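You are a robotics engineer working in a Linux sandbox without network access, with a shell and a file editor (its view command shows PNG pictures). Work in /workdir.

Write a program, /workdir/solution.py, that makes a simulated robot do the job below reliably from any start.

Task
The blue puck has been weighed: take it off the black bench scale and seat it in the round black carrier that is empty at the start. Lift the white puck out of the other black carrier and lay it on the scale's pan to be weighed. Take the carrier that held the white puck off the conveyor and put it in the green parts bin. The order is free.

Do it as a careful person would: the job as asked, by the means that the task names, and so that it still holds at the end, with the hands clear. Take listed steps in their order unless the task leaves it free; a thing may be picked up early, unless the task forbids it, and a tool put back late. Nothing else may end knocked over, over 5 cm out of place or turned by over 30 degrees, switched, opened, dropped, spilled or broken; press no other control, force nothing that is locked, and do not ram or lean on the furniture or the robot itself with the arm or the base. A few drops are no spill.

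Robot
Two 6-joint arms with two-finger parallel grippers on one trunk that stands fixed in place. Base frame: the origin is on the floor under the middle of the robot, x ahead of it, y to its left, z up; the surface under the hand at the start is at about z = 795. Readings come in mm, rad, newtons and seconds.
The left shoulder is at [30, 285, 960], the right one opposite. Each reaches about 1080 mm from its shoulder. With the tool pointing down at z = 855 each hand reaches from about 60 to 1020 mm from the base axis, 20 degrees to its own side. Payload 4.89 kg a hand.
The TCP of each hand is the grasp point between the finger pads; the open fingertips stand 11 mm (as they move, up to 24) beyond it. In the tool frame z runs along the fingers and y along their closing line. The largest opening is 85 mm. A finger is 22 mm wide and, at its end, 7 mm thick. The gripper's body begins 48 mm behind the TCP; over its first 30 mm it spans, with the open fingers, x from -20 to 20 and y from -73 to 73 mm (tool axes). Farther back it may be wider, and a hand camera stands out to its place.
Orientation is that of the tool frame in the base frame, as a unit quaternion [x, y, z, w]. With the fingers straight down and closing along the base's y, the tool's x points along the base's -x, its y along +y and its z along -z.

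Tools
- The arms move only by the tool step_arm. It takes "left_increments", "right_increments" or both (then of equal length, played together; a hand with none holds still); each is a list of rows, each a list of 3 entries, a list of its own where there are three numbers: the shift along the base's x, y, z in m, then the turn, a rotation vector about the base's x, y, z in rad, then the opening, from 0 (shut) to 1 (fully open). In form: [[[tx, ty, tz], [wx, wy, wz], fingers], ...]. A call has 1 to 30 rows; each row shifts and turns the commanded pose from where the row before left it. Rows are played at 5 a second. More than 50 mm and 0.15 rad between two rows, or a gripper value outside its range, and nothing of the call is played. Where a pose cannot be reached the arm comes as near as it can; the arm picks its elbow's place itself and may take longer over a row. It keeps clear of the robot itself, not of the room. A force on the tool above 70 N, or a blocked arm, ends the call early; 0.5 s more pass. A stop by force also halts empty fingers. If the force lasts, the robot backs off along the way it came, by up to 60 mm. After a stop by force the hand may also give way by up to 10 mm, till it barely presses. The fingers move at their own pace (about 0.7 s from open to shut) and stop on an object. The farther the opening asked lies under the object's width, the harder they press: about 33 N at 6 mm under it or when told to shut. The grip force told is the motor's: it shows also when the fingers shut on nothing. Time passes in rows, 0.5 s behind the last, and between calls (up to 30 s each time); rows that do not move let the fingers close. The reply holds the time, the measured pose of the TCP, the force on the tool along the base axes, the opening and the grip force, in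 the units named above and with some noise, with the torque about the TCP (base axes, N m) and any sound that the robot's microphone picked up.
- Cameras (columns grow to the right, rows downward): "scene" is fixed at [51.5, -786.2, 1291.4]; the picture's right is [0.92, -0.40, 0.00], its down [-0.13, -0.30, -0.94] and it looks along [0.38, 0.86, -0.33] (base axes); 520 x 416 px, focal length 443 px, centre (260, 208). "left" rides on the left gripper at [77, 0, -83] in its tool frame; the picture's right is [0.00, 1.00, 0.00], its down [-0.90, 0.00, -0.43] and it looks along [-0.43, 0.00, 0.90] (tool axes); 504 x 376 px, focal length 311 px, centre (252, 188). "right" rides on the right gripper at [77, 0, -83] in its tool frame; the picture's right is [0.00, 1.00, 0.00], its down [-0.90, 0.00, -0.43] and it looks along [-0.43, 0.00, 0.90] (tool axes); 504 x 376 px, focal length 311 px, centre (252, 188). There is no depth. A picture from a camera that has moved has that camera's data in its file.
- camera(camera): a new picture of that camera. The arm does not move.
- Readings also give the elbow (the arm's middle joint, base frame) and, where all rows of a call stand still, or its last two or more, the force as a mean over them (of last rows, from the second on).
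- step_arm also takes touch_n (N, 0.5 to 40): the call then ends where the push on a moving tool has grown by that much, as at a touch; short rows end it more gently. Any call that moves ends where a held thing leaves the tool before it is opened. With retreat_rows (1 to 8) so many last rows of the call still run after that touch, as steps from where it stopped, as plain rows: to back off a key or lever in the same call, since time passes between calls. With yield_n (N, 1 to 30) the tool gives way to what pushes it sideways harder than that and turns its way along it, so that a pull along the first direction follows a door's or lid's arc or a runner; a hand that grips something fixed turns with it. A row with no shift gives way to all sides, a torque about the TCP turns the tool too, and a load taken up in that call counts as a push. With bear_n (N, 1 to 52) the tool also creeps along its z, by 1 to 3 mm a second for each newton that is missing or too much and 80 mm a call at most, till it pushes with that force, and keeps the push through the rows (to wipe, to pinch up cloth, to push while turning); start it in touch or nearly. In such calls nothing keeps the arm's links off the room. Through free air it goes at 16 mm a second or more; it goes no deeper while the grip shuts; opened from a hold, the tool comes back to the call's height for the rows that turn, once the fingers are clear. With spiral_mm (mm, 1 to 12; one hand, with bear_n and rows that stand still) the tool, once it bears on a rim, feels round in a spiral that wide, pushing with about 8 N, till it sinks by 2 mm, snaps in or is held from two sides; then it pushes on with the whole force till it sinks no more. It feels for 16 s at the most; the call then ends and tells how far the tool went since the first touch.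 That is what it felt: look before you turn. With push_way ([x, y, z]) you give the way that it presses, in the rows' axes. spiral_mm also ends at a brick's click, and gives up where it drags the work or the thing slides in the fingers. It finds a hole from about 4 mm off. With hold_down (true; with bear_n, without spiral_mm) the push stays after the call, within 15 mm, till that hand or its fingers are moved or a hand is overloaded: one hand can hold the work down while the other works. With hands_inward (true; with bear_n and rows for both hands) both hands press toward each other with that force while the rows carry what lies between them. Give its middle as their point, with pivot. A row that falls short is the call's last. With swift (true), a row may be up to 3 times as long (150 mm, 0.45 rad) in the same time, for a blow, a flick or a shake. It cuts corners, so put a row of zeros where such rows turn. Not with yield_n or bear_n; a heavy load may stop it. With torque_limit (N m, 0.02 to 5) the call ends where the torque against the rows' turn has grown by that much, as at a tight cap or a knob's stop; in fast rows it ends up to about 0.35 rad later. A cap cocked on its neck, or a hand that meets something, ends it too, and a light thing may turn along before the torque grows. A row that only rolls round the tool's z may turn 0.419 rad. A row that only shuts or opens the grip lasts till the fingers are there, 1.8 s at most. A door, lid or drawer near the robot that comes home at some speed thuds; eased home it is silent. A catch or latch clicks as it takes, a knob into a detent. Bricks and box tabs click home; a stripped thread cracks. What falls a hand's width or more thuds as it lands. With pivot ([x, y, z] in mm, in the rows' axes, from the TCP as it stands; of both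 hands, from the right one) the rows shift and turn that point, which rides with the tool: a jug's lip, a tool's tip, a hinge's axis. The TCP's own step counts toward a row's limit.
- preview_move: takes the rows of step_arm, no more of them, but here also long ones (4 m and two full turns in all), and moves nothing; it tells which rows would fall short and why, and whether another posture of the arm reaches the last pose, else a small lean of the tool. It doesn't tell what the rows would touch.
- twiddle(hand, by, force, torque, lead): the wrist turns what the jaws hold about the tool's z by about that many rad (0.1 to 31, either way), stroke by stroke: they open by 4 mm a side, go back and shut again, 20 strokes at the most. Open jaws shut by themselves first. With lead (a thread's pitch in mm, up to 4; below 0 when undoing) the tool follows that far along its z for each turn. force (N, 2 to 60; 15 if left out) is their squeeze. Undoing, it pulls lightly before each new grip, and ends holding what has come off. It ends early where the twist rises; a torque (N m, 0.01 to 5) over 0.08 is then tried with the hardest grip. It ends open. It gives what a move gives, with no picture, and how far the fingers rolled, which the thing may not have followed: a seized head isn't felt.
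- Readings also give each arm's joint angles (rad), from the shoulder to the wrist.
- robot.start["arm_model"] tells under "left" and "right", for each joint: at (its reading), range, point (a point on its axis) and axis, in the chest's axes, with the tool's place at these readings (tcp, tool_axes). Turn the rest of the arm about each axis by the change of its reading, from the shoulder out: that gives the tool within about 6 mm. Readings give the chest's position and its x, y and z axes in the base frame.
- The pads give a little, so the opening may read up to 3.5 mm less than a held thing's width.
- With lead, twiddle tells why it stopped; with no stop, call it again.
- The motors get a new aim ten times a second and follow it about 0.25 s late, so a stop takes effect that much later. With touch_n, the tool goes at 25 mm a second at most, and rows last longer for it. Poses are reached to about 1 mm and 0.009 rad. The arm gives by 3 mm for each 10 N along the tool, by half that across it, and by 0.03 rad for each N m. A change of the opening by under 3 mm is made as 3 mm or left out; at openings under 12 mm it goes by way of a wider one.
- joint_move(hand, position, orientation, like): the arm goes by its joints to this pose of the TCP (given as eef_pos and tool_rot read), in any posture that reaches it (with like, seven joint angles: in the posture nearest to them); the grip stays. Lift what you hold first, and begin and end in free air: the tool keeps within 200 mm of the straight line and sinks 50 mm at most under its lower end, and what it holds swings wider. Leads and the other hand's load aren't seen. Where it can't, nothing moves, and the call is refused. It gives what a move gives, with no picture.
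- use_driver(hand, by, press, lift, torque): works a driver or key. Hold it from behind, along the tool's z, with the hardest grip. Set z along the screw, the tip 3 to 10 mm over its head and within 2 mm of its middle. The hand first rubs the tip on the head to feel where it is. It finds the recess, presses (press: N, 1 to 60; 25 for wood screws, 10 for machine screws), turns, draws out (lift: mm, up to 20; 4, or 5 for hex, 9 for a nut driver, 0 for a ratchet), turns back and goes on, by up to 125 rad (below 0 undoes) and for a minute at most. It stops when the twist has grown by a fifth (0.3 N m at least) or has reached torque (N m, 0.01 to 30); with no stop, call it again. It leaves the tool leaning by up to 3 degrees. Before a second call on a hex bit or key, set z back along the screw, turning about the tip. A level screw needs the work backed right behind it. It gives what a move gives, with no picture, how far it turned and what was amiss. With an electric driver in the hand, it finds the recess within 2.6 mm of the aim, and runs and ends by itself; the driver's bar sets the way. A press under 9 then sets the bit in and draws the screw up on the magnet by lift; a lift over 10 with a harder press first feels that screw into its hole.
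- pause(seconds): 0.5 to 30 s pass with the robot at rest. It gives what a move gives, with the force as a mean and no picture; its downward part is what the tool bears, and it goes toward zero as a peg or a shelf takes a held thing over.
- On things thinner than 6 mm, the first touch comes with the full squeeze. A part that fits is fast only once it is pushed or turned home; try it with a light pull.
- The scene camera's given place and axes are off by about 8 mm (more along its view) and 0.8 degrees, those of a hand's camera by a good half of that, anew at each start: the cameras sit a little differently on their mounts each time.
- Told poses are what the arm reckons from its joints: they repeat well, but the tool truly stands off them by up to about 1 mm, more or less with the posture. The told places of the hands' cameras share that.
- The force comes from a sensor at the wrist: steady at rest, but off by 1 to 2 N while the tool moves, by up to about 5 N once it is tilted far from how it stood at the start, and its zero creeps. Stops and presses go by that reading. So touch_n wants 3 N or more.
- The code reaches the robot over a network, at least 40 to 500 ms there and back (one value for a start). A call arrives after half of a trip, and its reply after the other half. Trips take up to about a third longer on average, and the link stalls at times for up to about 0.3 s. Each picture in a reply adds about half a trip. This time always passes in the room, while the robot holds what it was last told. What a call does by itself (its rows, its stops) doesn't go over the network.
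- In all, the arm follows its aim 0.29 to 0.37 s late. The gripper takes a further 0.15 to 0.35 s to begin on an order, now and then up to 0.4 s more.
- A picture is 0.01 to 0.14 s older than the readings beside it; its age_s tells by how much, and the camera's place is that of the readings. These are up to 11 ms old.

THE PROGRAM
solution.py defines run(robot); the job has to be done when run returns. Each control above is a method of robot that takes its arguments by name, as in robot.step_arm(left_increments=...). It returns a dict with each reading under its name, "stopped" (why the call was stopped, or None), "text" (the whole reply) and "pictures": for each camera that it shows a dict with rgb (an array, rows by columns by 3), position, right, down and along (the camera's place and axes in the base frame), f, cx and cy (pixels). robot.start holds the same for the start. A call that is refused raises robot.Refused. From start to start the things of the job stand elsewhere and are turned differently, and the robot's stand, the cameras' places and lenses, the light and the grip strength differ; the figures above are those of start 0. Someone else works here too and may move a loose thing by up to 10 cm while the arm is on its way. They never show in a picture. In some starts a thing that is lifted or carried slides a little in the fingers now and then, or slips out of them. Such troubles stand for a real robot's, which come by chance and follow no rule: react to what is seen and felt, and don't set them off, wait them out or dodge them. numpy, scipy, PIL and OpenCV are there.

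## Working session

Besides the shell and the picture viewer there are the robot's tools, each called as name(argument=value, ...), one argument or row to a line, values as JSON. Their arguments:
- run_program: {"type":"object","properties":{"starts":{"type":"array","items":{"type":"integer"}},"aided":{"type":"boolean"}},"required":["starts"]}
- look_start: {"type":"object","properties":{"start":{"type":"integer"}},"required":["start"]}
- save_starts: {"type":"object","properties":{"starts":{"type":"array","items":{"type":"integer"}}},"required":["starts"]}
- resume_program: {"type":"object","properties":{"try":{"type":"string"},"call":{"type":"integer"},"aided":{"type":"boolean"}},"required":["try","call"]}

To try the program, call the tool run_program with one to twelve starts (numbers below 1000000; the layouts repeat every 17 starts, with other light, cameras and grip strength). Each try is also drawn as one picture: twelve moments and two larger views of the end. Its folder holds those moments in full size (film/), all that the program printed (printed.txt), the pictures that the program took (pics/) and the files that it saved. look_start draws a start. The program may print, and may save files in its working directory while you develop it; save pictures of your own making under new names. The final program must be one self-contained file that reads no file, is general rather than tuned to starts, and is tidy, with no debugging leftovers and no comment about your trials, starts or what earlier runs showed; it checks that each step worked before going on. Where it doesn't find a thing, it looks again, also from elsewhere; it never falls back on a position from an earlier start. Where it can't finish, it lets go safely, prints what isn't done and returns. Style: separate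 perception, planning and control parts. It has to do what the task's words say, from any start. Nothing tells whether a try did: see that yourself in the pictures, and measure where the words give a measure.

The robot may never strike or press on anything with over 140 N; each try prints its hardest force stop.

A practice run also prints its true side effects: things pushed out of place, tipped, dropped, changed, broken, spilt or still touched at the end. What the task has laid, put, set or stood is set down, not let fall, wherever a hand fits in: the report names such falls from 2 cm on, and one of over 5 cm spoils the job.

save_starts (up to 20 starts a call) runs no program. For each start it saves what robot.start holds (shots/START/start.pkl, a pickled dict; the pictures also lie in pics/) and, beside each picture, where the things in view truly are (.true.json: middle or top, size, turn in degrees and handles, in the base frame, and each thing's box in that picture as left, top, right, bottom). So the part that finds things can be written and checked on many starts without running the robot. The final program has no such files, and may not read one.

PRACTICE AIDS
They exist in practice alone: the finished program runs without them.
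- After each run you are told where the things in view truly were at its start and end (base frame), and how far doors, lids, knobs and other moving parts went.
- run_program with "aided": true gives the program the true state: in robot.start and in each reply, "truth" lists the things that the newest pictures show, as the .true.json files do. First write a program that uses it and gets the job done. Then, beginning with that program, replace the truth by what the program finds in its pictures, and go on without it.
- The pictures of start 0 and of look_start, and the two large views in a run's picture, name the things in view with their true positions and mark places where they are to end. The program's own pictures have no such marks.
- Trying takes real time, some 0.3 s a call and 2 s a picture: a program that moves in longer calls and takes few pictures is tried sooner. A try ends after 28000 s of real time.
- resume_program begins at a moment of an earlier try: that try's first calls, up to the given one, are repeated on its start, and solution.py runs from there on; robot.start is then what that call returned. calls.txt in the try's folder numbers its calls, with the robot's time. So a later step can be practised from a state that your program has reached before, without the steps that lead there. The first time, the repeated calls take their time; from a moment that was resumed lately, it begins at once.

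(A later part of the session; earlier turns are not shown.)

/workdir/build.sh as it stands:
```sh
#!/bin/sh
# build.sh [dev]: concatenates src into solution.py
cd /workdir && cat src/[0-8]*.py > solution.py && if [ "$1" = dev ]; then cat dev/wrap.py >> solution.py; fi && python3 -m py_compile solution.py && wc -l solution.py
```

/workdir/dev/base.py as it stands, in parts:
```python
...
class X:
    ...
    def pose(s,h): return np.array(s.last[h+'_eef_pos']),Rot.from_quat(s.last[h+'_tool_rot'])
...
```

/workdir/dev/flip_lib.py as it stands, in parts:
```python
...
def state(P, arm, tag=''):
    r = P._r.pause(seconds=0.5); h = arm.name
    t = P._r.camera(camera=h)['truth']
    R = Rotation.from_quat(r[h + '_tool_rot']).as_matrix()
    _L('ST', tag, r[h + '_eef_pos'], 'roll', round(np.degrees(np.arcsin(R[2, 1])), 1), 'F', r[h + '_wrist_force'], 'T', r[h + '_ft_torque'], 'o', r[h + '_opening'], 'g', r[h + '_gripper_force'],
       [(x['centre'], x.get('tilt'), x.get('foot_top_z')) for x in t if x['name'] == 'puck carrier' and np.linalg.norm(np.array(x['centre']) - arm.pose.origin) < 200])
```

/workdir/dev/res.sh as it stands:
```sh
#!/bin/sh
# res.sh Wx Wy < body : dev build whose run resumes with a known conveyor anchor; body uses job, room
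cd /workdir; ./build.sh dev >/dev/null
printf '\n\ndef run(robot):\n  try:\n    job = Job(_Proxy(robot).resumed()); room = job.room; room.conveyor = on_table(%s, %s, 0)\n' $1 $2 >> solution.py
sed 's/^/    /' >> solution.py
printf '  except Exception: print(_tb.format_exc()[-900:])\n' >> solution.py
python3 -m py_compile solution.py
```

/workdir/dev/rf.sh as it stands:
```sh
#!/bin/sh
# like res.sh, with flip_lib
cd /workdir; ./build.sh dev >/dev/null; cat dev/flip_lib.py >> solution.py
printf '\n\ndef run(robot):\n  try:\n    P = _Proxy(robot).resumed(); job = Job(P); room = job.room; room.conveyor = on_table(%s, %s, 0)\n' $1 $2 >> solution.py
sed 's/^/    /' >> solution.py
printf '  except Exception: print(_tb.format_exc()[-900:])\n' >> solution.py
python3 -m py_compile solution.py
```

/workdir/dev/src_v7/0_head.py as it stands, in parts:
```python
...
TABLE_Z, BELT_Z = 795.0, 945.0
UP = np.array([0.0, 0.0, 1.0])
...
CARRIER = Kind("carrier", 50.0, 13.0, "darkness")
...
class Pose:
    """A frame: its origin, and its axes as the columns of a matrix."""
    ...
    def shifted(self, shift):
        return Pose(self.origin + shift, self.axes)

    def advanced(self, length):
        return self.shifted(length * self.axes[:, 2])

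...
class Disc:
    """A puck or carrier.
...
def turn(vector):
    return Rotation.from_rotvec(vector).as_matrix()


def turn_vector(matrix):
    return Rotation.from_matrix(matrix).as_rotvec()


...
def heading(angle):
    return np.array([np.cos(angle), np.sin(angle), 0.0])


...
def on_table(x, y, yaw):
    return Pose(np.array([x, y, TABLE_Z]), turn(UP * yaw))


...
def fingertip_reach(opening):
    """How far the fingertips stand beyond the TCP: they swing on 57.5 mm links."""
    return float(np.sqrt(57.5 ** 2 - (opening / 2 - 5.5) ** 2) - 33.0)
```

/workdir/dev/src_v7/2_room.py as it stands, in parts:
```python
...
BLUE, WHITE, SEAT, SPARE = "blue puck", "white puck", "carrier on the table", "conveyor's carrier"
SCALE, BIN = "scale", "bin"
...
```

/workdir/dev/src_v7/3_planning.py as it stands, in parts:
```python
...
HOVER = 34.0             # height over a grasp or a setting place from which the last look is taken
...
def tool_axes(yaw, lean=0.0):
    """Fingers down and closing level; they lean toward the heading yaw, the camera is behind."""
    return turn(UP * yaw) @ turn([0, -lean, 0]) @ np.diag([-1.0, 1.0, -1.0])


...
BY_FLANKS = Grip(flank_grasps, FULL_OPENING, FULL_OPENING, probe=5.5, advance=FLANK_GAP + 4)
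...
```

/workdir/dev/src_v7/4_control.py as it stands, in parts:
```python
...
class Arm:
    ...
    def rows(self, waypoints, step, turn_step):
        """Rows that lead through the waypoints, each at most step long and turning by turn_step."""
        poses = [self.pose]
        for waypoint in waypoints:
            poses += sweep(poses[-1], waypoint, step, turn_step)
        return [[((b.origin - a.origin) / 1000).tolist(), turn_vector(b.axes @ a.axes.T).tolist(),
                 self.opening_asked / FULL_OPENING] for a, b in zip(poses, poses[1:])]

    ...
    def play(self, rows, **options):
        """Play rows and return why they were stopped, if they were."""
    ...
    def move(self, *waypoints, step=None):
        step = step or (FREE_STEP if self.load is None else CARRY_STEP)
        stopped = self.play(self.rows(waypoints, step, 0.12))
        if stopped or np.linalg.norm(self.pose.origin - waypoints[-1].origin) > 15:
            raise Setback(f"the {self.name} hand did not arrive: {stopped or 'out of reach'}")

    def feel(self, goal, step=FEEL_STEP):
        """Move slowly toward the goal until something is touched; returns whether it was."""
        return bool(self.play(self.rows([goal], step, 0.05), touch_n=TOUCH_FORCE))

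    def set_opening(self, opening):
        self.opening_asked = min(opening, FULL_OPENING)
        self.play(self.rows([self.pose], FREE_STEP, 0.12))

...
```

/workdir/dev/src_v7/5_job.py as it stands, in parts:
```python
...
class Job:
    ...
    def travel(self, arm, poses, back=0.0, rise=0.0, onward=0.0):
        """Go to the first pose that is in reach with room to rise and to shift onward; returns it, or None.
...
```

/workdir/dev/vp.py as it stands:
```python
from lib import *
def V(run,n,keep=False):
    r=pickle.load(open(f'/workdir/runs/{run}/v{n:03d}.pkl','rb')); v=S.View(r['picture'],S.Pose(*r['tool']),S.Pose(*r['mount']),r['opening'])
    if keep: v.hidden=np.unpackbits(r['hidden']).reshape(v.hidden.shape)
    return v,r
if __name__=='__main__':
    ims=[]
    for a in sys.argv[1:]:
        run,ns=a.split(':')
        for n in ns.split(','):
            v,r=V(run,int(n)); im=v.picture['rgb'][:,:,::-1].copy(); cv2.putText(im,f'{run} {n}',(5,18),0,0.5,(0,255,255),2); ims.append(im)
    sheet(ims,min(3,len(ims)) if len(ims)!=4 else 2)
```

```bash
cd /workdir; cut -c1-220 runs/048_start109/log.txt
```

```text
1 t207.3 left 1  [418.0, 360.5, 1003.7] yaw 0 tip 0 F [-0.5, 0.1, 0.2] o 85.1 
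3 t210.1 left 8  [630.8, 384.1, 849.7] yaw 0 tip 4 F [-0.4, -0.1, 0.0] o 85.1 
4 preview left left hand would fall short: row 8, 9, 10, 11 (row 8: the arm would meet the robot's body; short by 6.0 mm and 0.105 rad; no clear posture reaches the 
reach False [1002, 1010, 1010, 993, 962, 919, 868, 870, 870, 866] [802, 810, 811, 811, 810, 809, 798, 801, 801, 797]
5 t211.3 left 1  [630.3, 383.0, 849.6] yaw 0 tip 4 F [-0.6, -0.1, -0.7] o 85.1 
6 t214.8 left 14 {'touch_n': 4.0} [630.9, 380.5, 815.7] yaw 0 tip 4 F [-0.8, 0.5, 0.5] o 85.1 stopped in row 14 (left hand): the force on the tool changed by as much as was a
7 t221.6 left 29 {'bear_n': 45, 'push_way': [0, 0, -1]} [633.7, 323.5, 854.5] yaw 0 tip 63 F [-1.1, -0.9, 51.9] o 86.0 
ST up [633.7, 323.5, 854.5] roll 62.6 F [-0.9, -1.5, 51.5] T [0.19, 0.1, -0.08] o 86.0 g 31.9 [([634.0, 331.0, 843.0], 110, [775.0, 912.0])]
8 t225.7 left 8 {'bear_n': 15, 'push_way': [0, 0, -1]} [631.8, 299.5, 855.3] yaw 0 tip 63 F [0.1, 3.3, 15.9] o 85.7 
ST 88 [631.8, 299.3, 855.3] roll 62.8 F [0.3, 2.7, 15.8] T [0.53, -0.08, -0.07] o 85.7 g 0.0 [([630.0, 307.0, 844.0], 110, [775.0, 912.0])]
9 t229.1 left 5 {'bear_n': 15, 'push_way': [0, 0, -1]} [631.6, 265.6, 855.0] yaw 0 tip 63 F [-0.4, 4.1, 19.4] o 85.7 
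ST 108 [631.9, 264.7, 855.0] roll 62.9 F [-0.1, 4.1, 19.3] T [0.6, -0.11, -0.09] o 85.7 g 1.0 [([630.0, 273.0, 844.0], 110, [775.0, 913.0])]
10 t232.6 left 5  [629.7, 237.1, 861.3] yaw 0 tip 62 F [-0.4, -2.3, -1.8] o 85.1 
ST back30 [629.9, 237.3, 861.4] roll 62.2 F [0.1, -2.1, -1.7] T [0.35, -0.11, 0.01] o 85.1 g 0.1 [([628.0, 286.0, 801.0], 180, [795.0, 808.0])]
11 t236.2 left 6  [629.5, 210.9, 875.0] yaw 0 tip 62 F [-0.2, -2.4, -2.0] o 85.1 
ST back60 [629.5, 211.0, 875.0] roll 62.2 F [-0.4, -2.2, -1.8] T [0.36, -0.14, -0.07] o 85.1 g 0.1 [([628.0, 286.0, 801.0], 180, [795.0, 808.0])]
12 t239.9 left 6  [629.6, 184.5, 888.8] yaw 0 tip 62 F [-0.6, -2.1, -1.5] o 85.1 
ST back90 [629.7, 184.7, 888.8] roll 62.2 F [-0.5, -1.9, -1.6] T [0.32, -0.15, -0.08] o 85.1 g 0.0 [([628.0, 286.0, 801.0], 180, [795.0, 808.0])]
13 t242.7 left 2  [629.6, 184.8, 948.8] yaw 0 tip 62 F [-0.5, -2.2, -1.8] o 85.1 
ST up [629.6, 184.8, 948.6] roll 62.2 F [-0.7, -1.9, -1.8] T [0.34, -0.18, -0.13] o 85.1 g 0.0 [([628.0, 286.0, 801.0], 180, [795.0, 808.0])]
```

```bash
cd /workdir
cat >> dev/flip_lib.py <<'EOF'

def flip2(carrier, yaw, side, stages, b=6.0, gap=0.5):
    """stages: (tilt of disc, roll of hand beyond start, opening)"""
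    way = heading(yaw + side * np.pi / 2)
    foot = np.array([*carrier.centre[:2], TABLE_Z]) + CARRIER.radius * way
    across = np.cross(UP, way)
    axes0 = turn(-np.radians(4.5) * across) @ tool_axes(yaw)
    out = []
    for a, r, o in stages:
        tip = foot + turn(np.radians(a) * across) @ (b * UP - (2 * CARRIER.radius + gap) * way)
        axes = turn(np.radians(r) * across) @ axes0
        out.append((Pose(tip + side * axes[:, 1] * o / 2 - axes[:, 2] * fingertip_reach(o), axes), o))
    return out
def rel2(ps, cap=85): return [[((b.origin - a.origin) / 1000).tolist(), turn_vector(b.axes @ a.axes.T).tolist(), min(o, cap) / 85] for (a, _), (b, o) in zip(ps, ps[1:])]
def still(n, o): return [[[0, 0, 0], [0, 0, 0], o / 85]] * n
EOF
dev/rf.sh 846 214 <<'EOF'
arm = job.left; job.parked.add(job.right)
room.things[BIN] = on_table(395, 380, np.radians(-2)); room.things[SCALE] = on_table(520, -35, 0)
room.things[SPARE] = Disc(CARRIER, np.array([630.7, 372, 801.5]), UP)
arm.set_opening(85)
one = flip2(room.things[SPARE], 0.0, -1, [(a, a, 85) for a in range(0, 57, 4)])
two = flip2(room.things[SPARE], 0.0, -1, [(56 + 2 * i, 56, max(25, 85 - 4 * i)) for i in range(28)])
start = one[0][0]
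job.travel(arm, [start], back=HOVER)
arm.move(start.advanced(-HOVER))
arm.feel(start.advanced(8))
opt = dict(bear_n=45, push_way=[0, 0, -1])
arm.play(still(5, 85) + still(6, 80) + rel2(one, 80), **opt); state(P, arm, 'up')
opt['bear_n'] = 15
arm.play(still(4, 80) + rel2(two[:8], 80), **opt); state(P, arm, '70')
arm.play(rel2(two[7:16], 80), **opt); state(P, arm, '86')
arm.play(rel2(two[15:], 80), **opt); state(P, arm, '110')
arm.opening_asked = 25
arm.move(arm.pose.advanced(-40), step=6); state(P, arm, 'back40')
arm.move(arm.pose.shifted(60 * UP)); state(P, arm, 'up')
EOF
```

```text
(no output)
```

resume_program(
  try="042_start109",
  call=146,
  aided=true,
)

```text
start 109: the program ran to its end; ended at 242 s after 26 calls; force stops 0; side effects: none; picture: runs/049_start109/film.png
truly, at the start (base frame, mm): puck middle [538.0, -35.0, 822.0], turned -90.0 degrees; carrier top [484.0, -203.0, 803.0], turned 0.0 degrees; puck middle [846.0, 214.0, 963.0], turned -90.0 degrees; bench scale pan top [538.0, -35.0, 813.0], turned -90.0 degrees; puck carrier middle [846.0, 214.0, 952.0], turned -90.0 degrees; good bin top [395.0, 380.0, 799.0], turned -2.0 degrees; parts bin middle [395.0, 380.0, 857.0], turned -2.0 degrees; start button middle [739.0, -255.0, 874.0], slid to -0.0 (shut 0.0, open 4.0); puck carrier middle [484.0, -203.0, 801.0], turned 0.0 degrees; bench scale tare button middle [434.0, -90.0, 814.0], slid to -0.0 (shut 0.0, open 2.0); stop button middle [739.0, -317.0, 874.0], slid to -0.0 (shut 0.0, open 4.0); bench scale middle [520.0, -35.0, 804.0], turned -90.0 degrees; reset button middle [739.0, -379.0, 874.0], slid to -0.0 (shut 0.0, open 4.0); direction switch middle [840.0, -270.0, 881.0], turned to -30.0 degrees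 (shut -30.0, open 30.0)
truly, at the end (base frame, mm): puck middle [484.0, -203.0, 812.0], turned -86.0 degrees; carrier top [484.0, -203.0, 803.0], turned 0.0 degrees; puck middle [540.0, -36.0, 822.0], turned -87.0 degrees; bench scale pan top [538.0, -35.0, 813.0], turned -90.0 degrees; puck carrier middle [629.0, 325.0, 801.0], turned -45.0 degrees; parts bin middle [394.0, 380.0, 857.0], turned -2.0 degrees; bench scale middle [520.0, -35.0, 804.0], turned -90.0 degrees; start button middle [739.0, -255.0, 874.0], slid to -0.0 (shut 0.0, open 4.0); bench scale tare button middle [434.0, -90.0, 814.0], slid to -0.0 (shut 0.0, open 2.0); puck carrier middle [484.0, -203.0, 801.0], turned 0.0 degrees
truly, parts that move: start button slides from 0 (shut) to 4 (open) mm: -0 at the start, -0 to -0 on the way, -0 at the end; bench scale tare button slides from 0 (shut) to 2 (open) mm: -0 at the start, -0 to -0 on the way, -0 at the end; stop button slides from 0 (shut) to 4 (open) mm: -0 at the start, -0 to -0 on the way, -0 at the end; reset button slides from 0 (shut) to 4 (open) mm: -0 at the start, -0 to -0 on the way, -0 at the end; direction switch turns from -30 (shut) to 30 (open) degrees: -30 at the start, -30 to -30 on the way, -30 at the end
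```

```bash
cd /workdir; cut -c1-220 runs/049_start109/log.txt
```

```text
1 t207.3 left 1  [418.0, 360.5, 1003.7] yaw 0 tip 0 F [-0.5, 0.2, 0.1] o 85.1 
3 t210.0 left 8  [630.0, 384.2, 849.2] yaw 0 tip 5 F [-0.4, 0.3, 0.2] o 85.1 
4 t211.1 left 1  [630.9, 383.8, 849.0] yaw 0 tip 4 F [-0.2, 0.0, 0.5] o 85.1 
5 t214.6 left 14 {'touch_n': 4.0} [630.9, 380.7, 815.3] yaw 0 tip 5 F [-0.4, 0.2, 0.6] o 85.1 stopped in row 14 (left hand): the force on the tool changed by as much as was a
6 t220.8 left 25 {'bear_n': 45, 'push_way': [0, 0, -1]} [632.8, 337.4, 852.7] yaw 0 tip 51 F [-8.4, 6.3, 51.9] o 86.0 
ST up [632.9, 337.1, 852.7] roll 51.0 F [-7.2, 5.6, 52.2] T [-0.21, 0.38, -0.24] o 86.0 g 31.7 [([632.0, 342.0, 840.0], 122, [777.0, 904.0])]
7 t226.1 left 11 {'bear_n': 15, 'push_way': [0, 0, -1]} [632.5, 317.8, 870.9] yaw 1 tip 52 F [-2.0, 2.0, 20.5] o 59.9 
ST 70 [632.5, 317.7, 870.9] roll 51.6 F [-1.7, 1.7, 20.2] T [0.31, -0.03, -0.14] o 59.6 g 19.0 [([631.0, 324.0, 842.0], 118, [776.0, 907.0])]
8 t230.1 left 8 {'bear_n': 15, 'push_way': [0, 0, -1]} [632.2, 294.5, 888.2] yaw 1 tip 51 F [-1.1, -1.4, 23.8] o 34.0 
ST 86 [632.2, 294.9, 888.2] roll 51.4 F [-0.8, -1.4, 23.8] T [0.25, -0.08, -0.08] o 33.7 g 31.7 [([630.0, 301.0, 843.0], 112, [775.0, 911.0])]
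9 t233.6 left 12 {'bear_n': 15, 'push_way': [0, 0, -1]} [632.8, 281.4, 895.0] yaw 1 tip 54 F [-1.7, -1.4, 4.4] o 25.6 stopped in row 6 (left hand): the held thing left the tool; the commanded pose i
ST 110 [633.1, 281.3, 895.1] roll 53.4 F [-1.7, -1.0, 4.6] T [0.48, -0.15, -0.12] o 25.9 g 2.5 [([631.0, 293.0, 845.0], 103, [774.0, 915.0])]
10 t237.5 left 7  [633.1, 249.8, 917.7] yaw 1 tip 53 F [-0.4, -1.8, -1.8] o 25.2 
ST back40 [632.9, 249.4, 917.4] roll 53.0 F [-0.6, -1.2, -2.0] T [0.32, -0.16, -0.08] o 25.2 g 0.1 [([629.0, 325.0, 801.0], 180, [795.0, 808.0])]
11 t240.4 left 2  [632.5, 249.3, 977.0] yaw 1 tip 53 F [-0.4, -1.5, -1.3] o 25.2 
ST up [632.5, 249.3, 976.8] roll 53.0 F [-0.6, -1.5, -1.5] T [0.3, -0.17, -0.09] o 25.2 g 0.0 [([629.0, 325.0, 801.0], 180, [795.0, 808.0])]
```

```bash
cd /workdir
dev/rf.sh 846 214 <<'EOF'
arm = job.left; job.parked.add(job.right)
room.things[BIN] = on_table(395, 380, np.radians(-2)); room.things[SCALE] = on_table(520, -35, 0)
room.things[SPARE] = Disc(CARRIER, np.array([630.7, 372, 801.5]), UP)
arm.set_opening(85)
one = flip2(room.things[SPARE], 0.0, -1, [(a, a, 85) for a in range(0, 49, 4)])
two = flip2(room.things[SPARE], 0.0, -1, [(48 + 2 * i, 48, 85 - 4 * i) for i in range(18)])
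start = one[0][0]
job.travel(arm, [start], back=HOVER)
arm.move(start.advanced(-HOVER))
arm.feel(start.advanced(8))
opt = dict(bear_n=45, push_way=[0, 0, -1])
arm.play(still(5, 85) + still(6, 80) + rel2(one, 80), **opt); state(P, arm, 'up')
opt['bear_n'] = 15
arm.play(still(4, 80) + rel2(two, 80), **opt); state(P, arm, '82')
arm.opening_asked = arm.opening + 5
opt['bear_n'] = 12
arm.play(still(3, arm.opening_asked) + arm.rows([arm.pose.shifted([0, -55, 0])], 5, 0.1), **opt); state(P, arm, '110')
arm.move(arm.pose.advanced(-40), step=6); state(P, arm, 'back40')
arm.move(arm.pose.shifted(60 * UP)); state(P, arm, 'up')
EOF
grep -n "PIC\|PRINT" runs/042_start106/log.txt | sed -n '28,60p' | cut -c1-90
```

```text
122:149 PIC 25 left [260.6, 477.1, 1171.2]  | 
125:153 PIC 26 left [581.0, 46.9, 1171.4]  | 
128:157 PIC 27 left [584.4, 297.9, 999.9]  | 
131:161 PIC 28 left [441.0, 364.5, 1183.5]  | 
135:166 PIC 29 left [587.7, 257.9, 860.4]  | 
143:PRINT Setback: the conveyor's carrier slipped out of the fingers.
148:180 PIC 30 left [563.7, 323.2, 1000.3]  | 
151:184 PIC 31 left [515.1, 324.5, 1184.5]  | 
154:188 PIC 32 left [580.9, 397.1, 1171.3]  | 
157:192 PIC 33 left [360.7, 266.4, 1171.6]  | 
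160:196 PIC 34 left [580.7, 47.6, 1172.4]  | 
163:200 PIC 35 left [259.6, 477.3, 1170.6]  | 
167:205 PIC 36 left [758.0, 416.4, 1215.7]  | 
171:210 PIC 37 left [758.2, 157.1, 1216.9]  | 
174:214 PIC 38 left [241.3, 45.4, 1169.9]  | 
179:220 PIC 39 left [698.2, -124.2, 1193.7]  | 
183:226 PIC 40 right [373.2, -220.9, 1169.5]  | 
186:230 PIC 41 right [572.8, -400.4, 1170.0]  | 
189:234 PIC 42 right [234.5, -350.0, 1170.0]  | 
192:238 PIC 43 right [402.9, -620.5, 1170.0]  | 
196:244 PIC 44 left [439.4, 365.8, 1184.2]  | 
198:PRINT Setback: the conveyor's carrier is nowhere to be seen.
202:251 PIC 45 right [439.0, -229.5, 960.6]  | 
205:255 PIC 46 right [460.0, -230.1, 895.7]  | 
209:261 PIC 47 left [546.7, -39.5, 1023.5]  | 
212:265 PIC 48 left [507.9, -37.7, 1092.5]  | 
215:269 PIC 49 left [563.5, 324.2, 1000.8]  | 
218:273 PIC 50 left [516.1, 323.7, 1184.7]  | 
221:277 PIC 51 left [580.3, 396.8, 1171.3]  | 
224:281 PIC 52 left [360.2, 266.6, 1170.8]  | 
227:285 PIC 53 left [581.1, 47.4, 1171.7]  | 
230:289 PIC 54 left [260.5, 476.5, 1171.7]  | 
234:294 PIC 55 left [759.1, 417.1, 1216.0]  | 
```

resume_program(
  try="042_start109",
  call=146,
  aided=true,
)

```text
start 109: the program ran to its end; ended at 241 s after 23 calls; force stops 0; side effects: none; picture: runs/050_start109/film.png
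truly, at the start (base frame, mm): puck middle [538.0, -35.0, 822.0], turned -90.0 degrees; carrier top [484.0, -203.0, 803.0], turned 0.0 degrees; puck middle [846.0, 214.0, 963.0], turned -90.0 degrees; bench scale pan top [538.0, -35.0, 813.0], turned -90.0 degrees; puck carrier middle [846.0, 214.0, 952.0], turned -90.0 degrees; good bin top [395.0, 380.0, 799.0], turned -2.0 degrees; parts bin middle [395.0, 380.0, 857.0], turned -2.0 degrees; start button middle [739.0, -255.0, 874.0], slid to -0.0 (shut 0.0, open 4.0); puck carrier middle [484.0, -203.0, 801.0], turned 0.0 degrees; bench scale tare button middle [434.0, -90.0, 814.0], slid to -0.0 (shut 0.0, open 2.0); stop button middle [739.0, -317.0, 874.0], slid to -0.0 (shut 0.0, open 4.0); bench scale middle [520.0, -35.0, 804.0], turned -90.0 degrees; reset button middle [739.0, -379.0, 874.0], slid to -0.0 (shut 0.0, open 4.0); direction switch middle [840.0, -270.0, 881.0], turned to -30.0 degrees (shut -30.0, open 30.0)
truly, at the end (base frame, mm): 
truly, parts that move: start button slides from 0 (shut) to 4 (open) mm: -0 at the start, -0 to -0 on the way, -0 at the end; bench scale tare button slides from 0 (shut) to 2 (open) mm: -0 at the start, -0 to -0 on the way, -0 at the end; stop button slides from 0 (shut) to 4 (open) mm: -0 at the start, -0 to -0 on the way, -0 at the end; reset button slides from 0 (shut) to 4 (open) mm: -0 at the start, -0 to -0 on the way, -0 at the end; direction switch turns from -30 (shut) to 30 (open) degrees: -30 at the start, -30 to -30 on the way, -30 at the end
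```

```bash
cd /workdir; cut -c1-220 runs/050_start109/log.txt
```

```text
1 t207.3 left 1  [418.0, 360.5, 1003.7] yaw 0 tip 0 F [-0.5, 0.2, 0.1] o 85.1 
3 t210.0 left 8  [630.0, 383.7, 849.3] yaw 0 tip 4 F [-0.3, 0.1, 0.3] o 85.1 
4 t211.1 left 1  [631.0, 383.5, 848.8] yaw 0 tip 4 F [-0.6, -0.1, 0.2] o 85.1 
5 t214.5 left 14 {'touch_n': 4.0} [631.0, 381.3, 815.1] yaw 0 tip 5 F [0.0, 0.2, 0.6] o 85.1 stopped in row 13 (left hand): the force on the tool changed by as much as was a
6 t220.3 left 23 {'bear_n': 45, 'push_way': [0, 0, -1]} [632.5, 346.8, 849.6] yaw 0 tip 42 F [-9.4, 9.1, 56.7] o 86.4 
ST up [632.5, 346.7, 849.6] roll 42.3 F [-9.3, 8.8, 57.1] T [-0.7, 0.56, -0.27] o 86.4 g 32.5 [([631.0, 350.0, 837.0], 131, [779.0, 894.0])]
7 t227.1 left 21 {'bear_n': 15, 'push_way': [0, 0, -1]} [632.8, 307.8, 893.8] yaw 1 tip 43 F [-2.2, 2.3, 22.8] o 25.2 
ST 82 [632.7, 308.3, 893.7] roll 43.7 F [-0.7, 2.2, 22.5] T [0.28, -0.14, -0.1] o 24.5 g 32.3 [([631.0, 310.0, 842.0], 116, [776.0, 909.0])]
8 t232.5 left 14 {'bear_n': 12, 'push_way': [0, 0, -1]} [631.6, 252.4, 832.0] yaw 0 tip 43 F [0.3, -0.8, 2.0] o 31.1 
ST 110 [631.6, 252.3, 831.9] roll 43.4 F [0.4, -0.4, 1.9] T [0.25, -0.12, -0.01] o 31.1 g 0.1 [([627.0, 297.0, 802.0], 180, [795.0, 808.0])]
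9 t236.3 left 7  [630.6, 225.5, 858.9] yaw 0 tip 43 F [-0.1, -1.4, -1.5] o 30.4 
ST back40 [630.6, 225.5, 858.9] roll 43.3 F [-0.3, -1.4, -1.3] T [0.27, -0.14, -0.04] o 30.4 g 0.0 []
10 t239.2 left 2  [630.8, 225.2, 919.1] yaw 0 tip 43 F [-0.7, -1.9, -1.3] o 30.4 
ST up [630.6, 225.1, 919.4] roll 43.3 F [-1.0, -1.5, -1.1] T [0.27, -0.2, -0.1] o 30.4 g 0.1 []
```

```bash
cd /workdir; cat > dev/b_flip.txt <<'EOF'
arm = job.left; job.parked.add(job.right)
room.things[BIN] = on_table(395, 380, np.radians(-2)); room.things[SCALE] = on_table(520, -35, 0)
room.things[SPARE] = Disc(CARRIER, np.array([630.7, 372, 801.5]), UP)
arm.set_opening(85)
one = flip2(room.things[SPARE], 0.0, -1, [(a, a, 85) for a in np.linspace(0, ROLL, 19)])
two = flip2(room.things[SPARE], 0.0, -1, [(a, ROLL, o) for a, o in np.linspace((ROLL, 85), (84, 16), 21)])
start = one[0][0]
job.travel(arm, [start], back=HOVER)
arm.move(start.advanced(-HOVER))
arm.feel(start.advanced(8))
opt = dict(bear_n=42, push_way=[0, 0, -1])
arm.play(still(5, 85) + still(6, 80) + rel2(one, 80), **opt); state(P, arm, 'up')
opt['bear_n'] = 9
arm.play(still(5, 80) + rel2(two, 80) + still(4, 16), **opt); state(P, arm, '82')
arm.opening_asked = arm.opening + 4
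opt['bear_n'] = 9
arm.play(still(3, arm.opening_asked) + arm.rows([arm.pose.shifted([0, -50, 0])], 5, 0.1), **opt); state(P, arm, '110')
arm.move(arm.pose.advanced(-40), step=6); state(P, arm, 'back40')
arm.move(arm.pose.shifted(60 * UP), arm.pose.shifted([0, 100, 150])); state(P, arm, 'up')
EOF
sed 's/ROLL/52/g' dev/b_flip.txt | dev/rf.sh 846 214; cd dev; python3 vp.py 042_start106:30,31,32,34
```

```text
(no output)
```

resume_program(
  try="042_start109",
  call=146,
  aided=true,
)

```text
start 109: the program ran to its end; ended at 244 s after 23 calls; force stops 0; side effects: none; picture: runs/051_start109/film.png
truly, at the start (base frame, mm): puck middle [538.0, -35.0, 822.0], turned -90.0 degrees; carrier top [484.0, -203.0, 803.0], turned 0.0 degrees; puck middle [846.0, 214.0, 963.0], turned -90.0 degrees; bench scale pan top [538.0, -35.0, 813.0], turned -90.0 degrees; puck carrier middle [846.0, 214.0, 952.0], turned -90.0 degrees; good bin top [395.0, 380.0, 799.0], turned -2.0 degrees; parts bin middle [395.0, 380.0, 857.0], turned -2.0 degrees; start button middle [739.0, -255.0, 874.0], slid to -0.0 (shut 0.0, open 4.0); puck carrier middle [484.0, -203.0, 801.0], turned 0.0 degrees; bench scale tare button middle [434.0, -90.0, 814.0], slid to -0.0 (shut 0.0, open 2.0); stop button middle [739.0, -317.0, 874.0], slid to -0.0 (shut 0.0, open 4.0); bench scale middle [520.0, -35.0, 804.0], turned -90.0 degrees; reset button middle [739.0, -379.0, 874.0], slid to -0.0 (shut 0.0, open 4.0); direction switch middle [840.0, -270.0, 881.0], turned to -30.0 degrees (shut -30.0, open 30.0)
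truly, at the end (base frame, mm): puck middle [484.0, -203.0, 812.0], turned -86.0 degrees; carrier top [484.0, -203.0, 803.0], turned 0.0 degrees; puck middle [540.0, -36.0, 822.0], turned -87.0 degrees; bench scale pan top [538.0, -35.0, 813.0], turned -90.0 degrees; puck carrier middle [516.0, 354.0, 801.0], turned -60.0 degrees; parts bin middle [393.0, 380.0, 857.0], turned -2.0 degrees; start button middle [739.0, -255.0, 874.0], slid to -0.0 (shut 0.0, open 4.0); puck carrier middle [484.0, -203.0, 801.0], turned 0.0 degrees; bench scale middle [520.0, -35.0, 804.0], turned -90.0 degrees
truly, parts that move: start button slides from 0 (shut) to 4 (open) mm: -0 at the start, -0 to -0 on the way, -0 at the end; bench scale tare button slides from 0 (shut) to 2 (open) mm: -0 at the start, -0 to -0 on the way, -0 at the end; stop button slides from 0 (shut) to 4 (open) mm: -0 at the start, -0 to -0 on the way, -0 at the end; reset button slides from 0 (shut) to 4 (open) mm: -0 at the start, -0 to -0 on the way, -0 at the end; direction switch turns from -30 (shut) to 30 (open) degrees: -30 at the start, -30 to -30 on the way, -30 at the end
```

```bash
cd /workdir; cut -c1-220 runs/051_start109/log.txt | tail -11
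```

```text
5 t214.6 left 14 {'touch_n': 4.0} [630.9, 380.7, 815.3] yaw 0 tip 5 F [-0.4, 0.2, 0.6] o 85.1 stopped in row 14 (left hand): the force on the tool changed by as much as was a
6 t221.6 left 29 {'bear_n': 42, 'push_way': [0, 0, -1]} [632.6, 341.8, 851.5] yaw 0 tip 47 F [-8.6, 6.1, 48.3] o 86.0 
ST up [632.8, 341.5, 851.5] roll 46.9 F [-7.4, 5.5, 47.9] T [-0.36, 0.28, -0.27] o 86.0 g 31.6 [([632.0, 346.0, 839.0], 126, [778.0, 900.0])]
7 t230.0 left 29 {'bear_n': 9, 'push_way': [0, 0, -1]} [632.5, 303.8, 900.6] yaw 1 tip 48 F [-1.1, -1.0, 2.9] o 13.7 stopped in row 29 (left hand): the held thing left the tool; the commanded pose 
ST 82 [632.6, 303.7, 898.4] roll 47.5 F [-0.2, -2.0, -1.2] T [0.32, -0.11, -0.02] o 16.4 g 0.0 [([516.0, 354.0, 801.0], 180, [795.0, 808.0])]
8 t235.0 left 13 {'bear_n': 9, 'push_way': [0, 0, -1]} [632.5, 253.6, 855.6] yaw 1 tip 48 F [-1.0, -1.9, -0.4] o 16.4 
ST 110 [632.6, 253.7, 855.7] roll 47.5 F [-0.9, -1.7, -0.8] T [0.24, -0.18, -0.1] o 16.4 g 0.0 [([516.0, 354.0, 801.0], 180, [795.0, 808.0])]
9 t238.9 left 7  [632.4, 223.6, 882.3] yaw 1 tip 48 F [-0.6, -1.7, -1.2] o 16.7 
ST back40 [632.4, 223.9, 882.2] roll 47.5 F [-0.8, -1.9, -1.3] T [0.32, -0.18, -0.09] o 16.7 g 0.1 [([516.0, 354.0, 801.0], 180, [795.0, 808.0])]
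10 t242.5 left 5  [632.6, 324.4, 1032.2] yaw 1 tip 48 F [-1.5, -1.4, -1.9] o 16.4 
ST up [632.6, 323.9, 1032.3] roll 47.8 F [-0.8, -1.8, -1.5] T [0.33, -0.21, -0.11] o 16.4 g 0.0 []
```

View /workdir/dev/z.png

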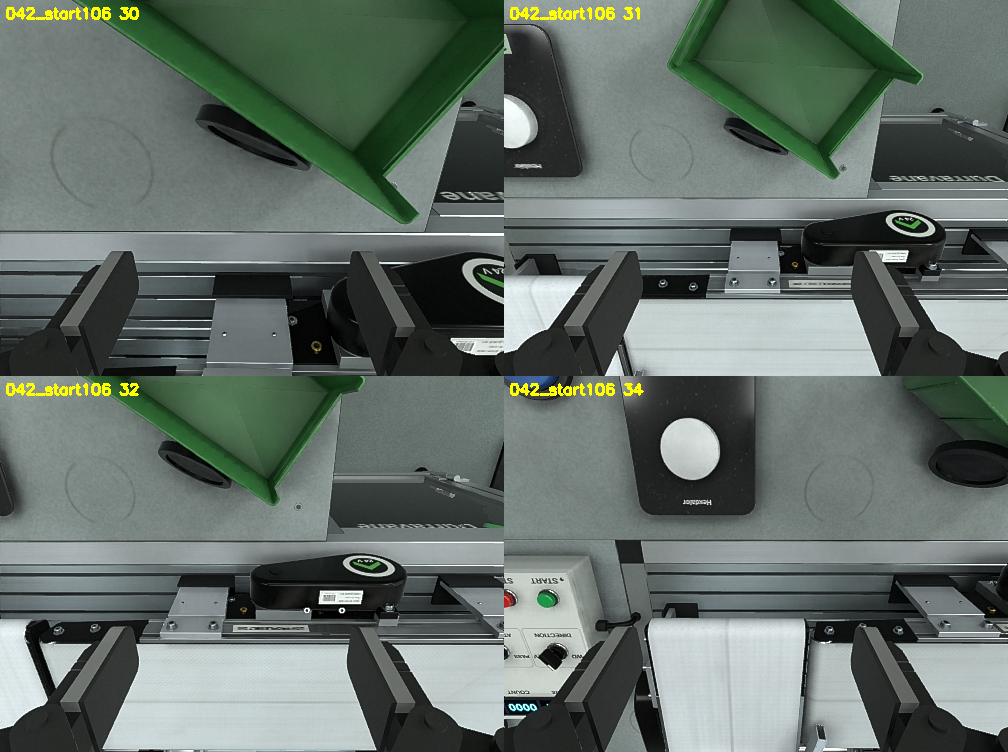

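```bash
cd /workdir
sed -i 's/for a, o in np.linspace((ROLL, 85), (84, 16), 21)/for a, o in zip(np.linspace(ROLL, 100, 23), np.geomspace(85, 23, 23))/; s/ + still(4, 16)//; s/= 9$/= 12/' dev/b_flip.txt; sed 's/ROLL/60/g' dev/b_flip.txt | dev/rf.sh 846 214
```

```text
(no output)
```

resume_program(
  try="042_start109",
  call=146,
  aided=true,
)

```text
start 109: the program ran to its end; ended at 243 s after 23 calls; force stops 0; side effects: none; picture: runs/052_start109/film.png
truly, at the start (base frame, mm): puck middle [538.0, -35.0, 822.0], turned -90.0 degrees; carrier top [484.0, -203.0, 803.0], turned 0.0 degrees; puck middle [846.0, 214.0, 963.0], turned -90.0 degrees; bench scale pan top [538.0, -35.0, 813.0], turned -90.0 degrees; puck carrier middle [846.0, 214.0, 952.0], turned -90.0 degrees; good bin top [395.0, 380.0, 799.0], turned -2.0 degrees; parts bin middle [395.0, 380.0, 857.0], turned -2.0 degrees; start button middle [739.0, -255.0, 874.0], slid to -0.0 (shut 0.0, open 4.0); puck carrier middle [484.0, -203.0, 801.0], turned 0.0 degrees; bench scale tare button middle [434.0, -90.0, 814.0], slid to -0.0 (shut 0.0, open 2.0); stop button middle [739.0, -317.0, 874.0], slid to -0.0 (shut 0.0, open 4.0); bench scale middle [520.0, -35.0, 804.0], turned -90.0 degrees; reset button middle [739.0, -379.0, 874.0], slid to -0.0 (shut 0.0, open 4.0); direction switch middle [840.0, -270.0, 881.0], turned to -30.0 degrees (shut -30.0, open 30.0)
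truly, at the end (base frame, mm): puck middle [484.0, -203.0, 812.0], turned -86.0 degrees; carrier top [484.0, -203.0, 803.0], turned 0.0 degrees; puck middle [540.0, -36.0, 822.0], turned -87.0 degrees; bench scale pan top [538.0, -35.0, 813.0], turned -90.0 degrees; puck carrier middle [630.0, 247.0, 801.0], turned 45.0 degrees; parts bin middle [394.0, 380.0, 857.0], turned -2.0 degrees; start button middle [739.0, -255.0, 874.0], slid to -0.0 (shut 0.0, open 4.0); puck carrier middle [484.0, -203.0, 801.0], turned 0.0 degrees; bench scale middle [520.0, -35.0, 804.0], turned -90.0 degrees
truly, parts that move: start button slides from 0 (shut) to 4 (open) mm: -0 at the start, -0 to -0 on the way, -0 at the end; bench scale tare button slides from 0 (shut) to 2 (open) mm: -0 at the start, -0 to -0 on the way, -0 at the end; stop button slides from 0 (shut) to 4 (open) mm: -0 at the start, -0 to -0 on the way, -0 at the end; reset button slides from 0 (shut) to 4 (open) mm: -0 at the start, -0 to -0 on the way, -0 at the end; direction switch turns from -30 (shut) to 30 (open) degrees: -30 at the start, -30 to -30 on the way, -30 at the end
```

```bash
cd /workdir; cut -c1-220 runs/052_start109/log.txt | tail -11
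```

```text
5 t214.5 left 14 {'touch_n': 4.0} [630.7, 381.2, 815.1] yaw 0 tip 5 F [-0.5, 0.1, 0.7] o 85.1 stopped in row 13 (left hand): the force on the tool changed by as much as was a
6 t221.7 left 29 {'bear_n': 42, 'push_way': [0, 0, -1]} [632.3, 333.6, 853.7] yaw 0 tip 56 F [-4.9, 3.4, 45.3] o 86.0 
ST up [632.5, 333.3, 853.7] roll 55.5 F [-4.5, 3.2, 45.0] T [0.08, 0.24, -0.14] o 86.0 g 32.2 [([632.0, 339.0, 842.0], 118, [776.0, 907.0])]
7 t228.7 left 27 {'bear_n': 12, 'push_way': [0, 0, -1]} [632.6, 288.2, 891.4] yaw 0 tip 57 F [-1.1, -1.7, 4.7] o 30.1 stopped in row 23 (left hand): the held thing left the tool; the commanded pose 
ST 82 [632.8, 288.4, 891.4] roll 57.2 F [-1.4, -1.7, 4.8] T [0.45, -0.11, -0.07] o 30.1 g 3.8 [([631.0, 301.0, 845.0], 104, [774.0, 915.0])]
8 t234.0 left 13 {'bear_n': 12, 'push_way': [0, 0, -1]} [632.7, 238.4, 888.4] yaw 0 tip 57 F [-1.4, -3.8, 7.9] o 35.3 
ST 110 [632.7, 238.0, 888.4] roll 57.2 F [-0.9, -3.5, 8.0] T [0.63, -0.11, -0.04] o 35.3 g 4.2 [([631.0, 276.0, 843.0], 75, [773.0, 913.0])]
9 t237.9 left 7  [631.9, 206.0, 906.7] yaw 0 tip 57 F [-0.6, -1.9, -2.0] o 34.0 
ST back40 [631.9, 206.2, 906.7] roll 56.7 F [-0.6, -1.9, -2.1] T [0.39, -0.18, -0.09] o 34.0 g 0.0 [([630.0, 247.0, 801.0], 0, [795.0, 808.0])]
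10 t241.3 left 5  [632.1, 305.9, 1056.7] yaw 0 tip 57 F [-0.6, -2.1, -1.6] o 34.0 
ST up [632.0, 305.5, 1056.8] roll 56.7 F [-1.2, -1.8, -1.8] T [0.36, -0.21, -0.17] o 34.0 g 0.1 []
```

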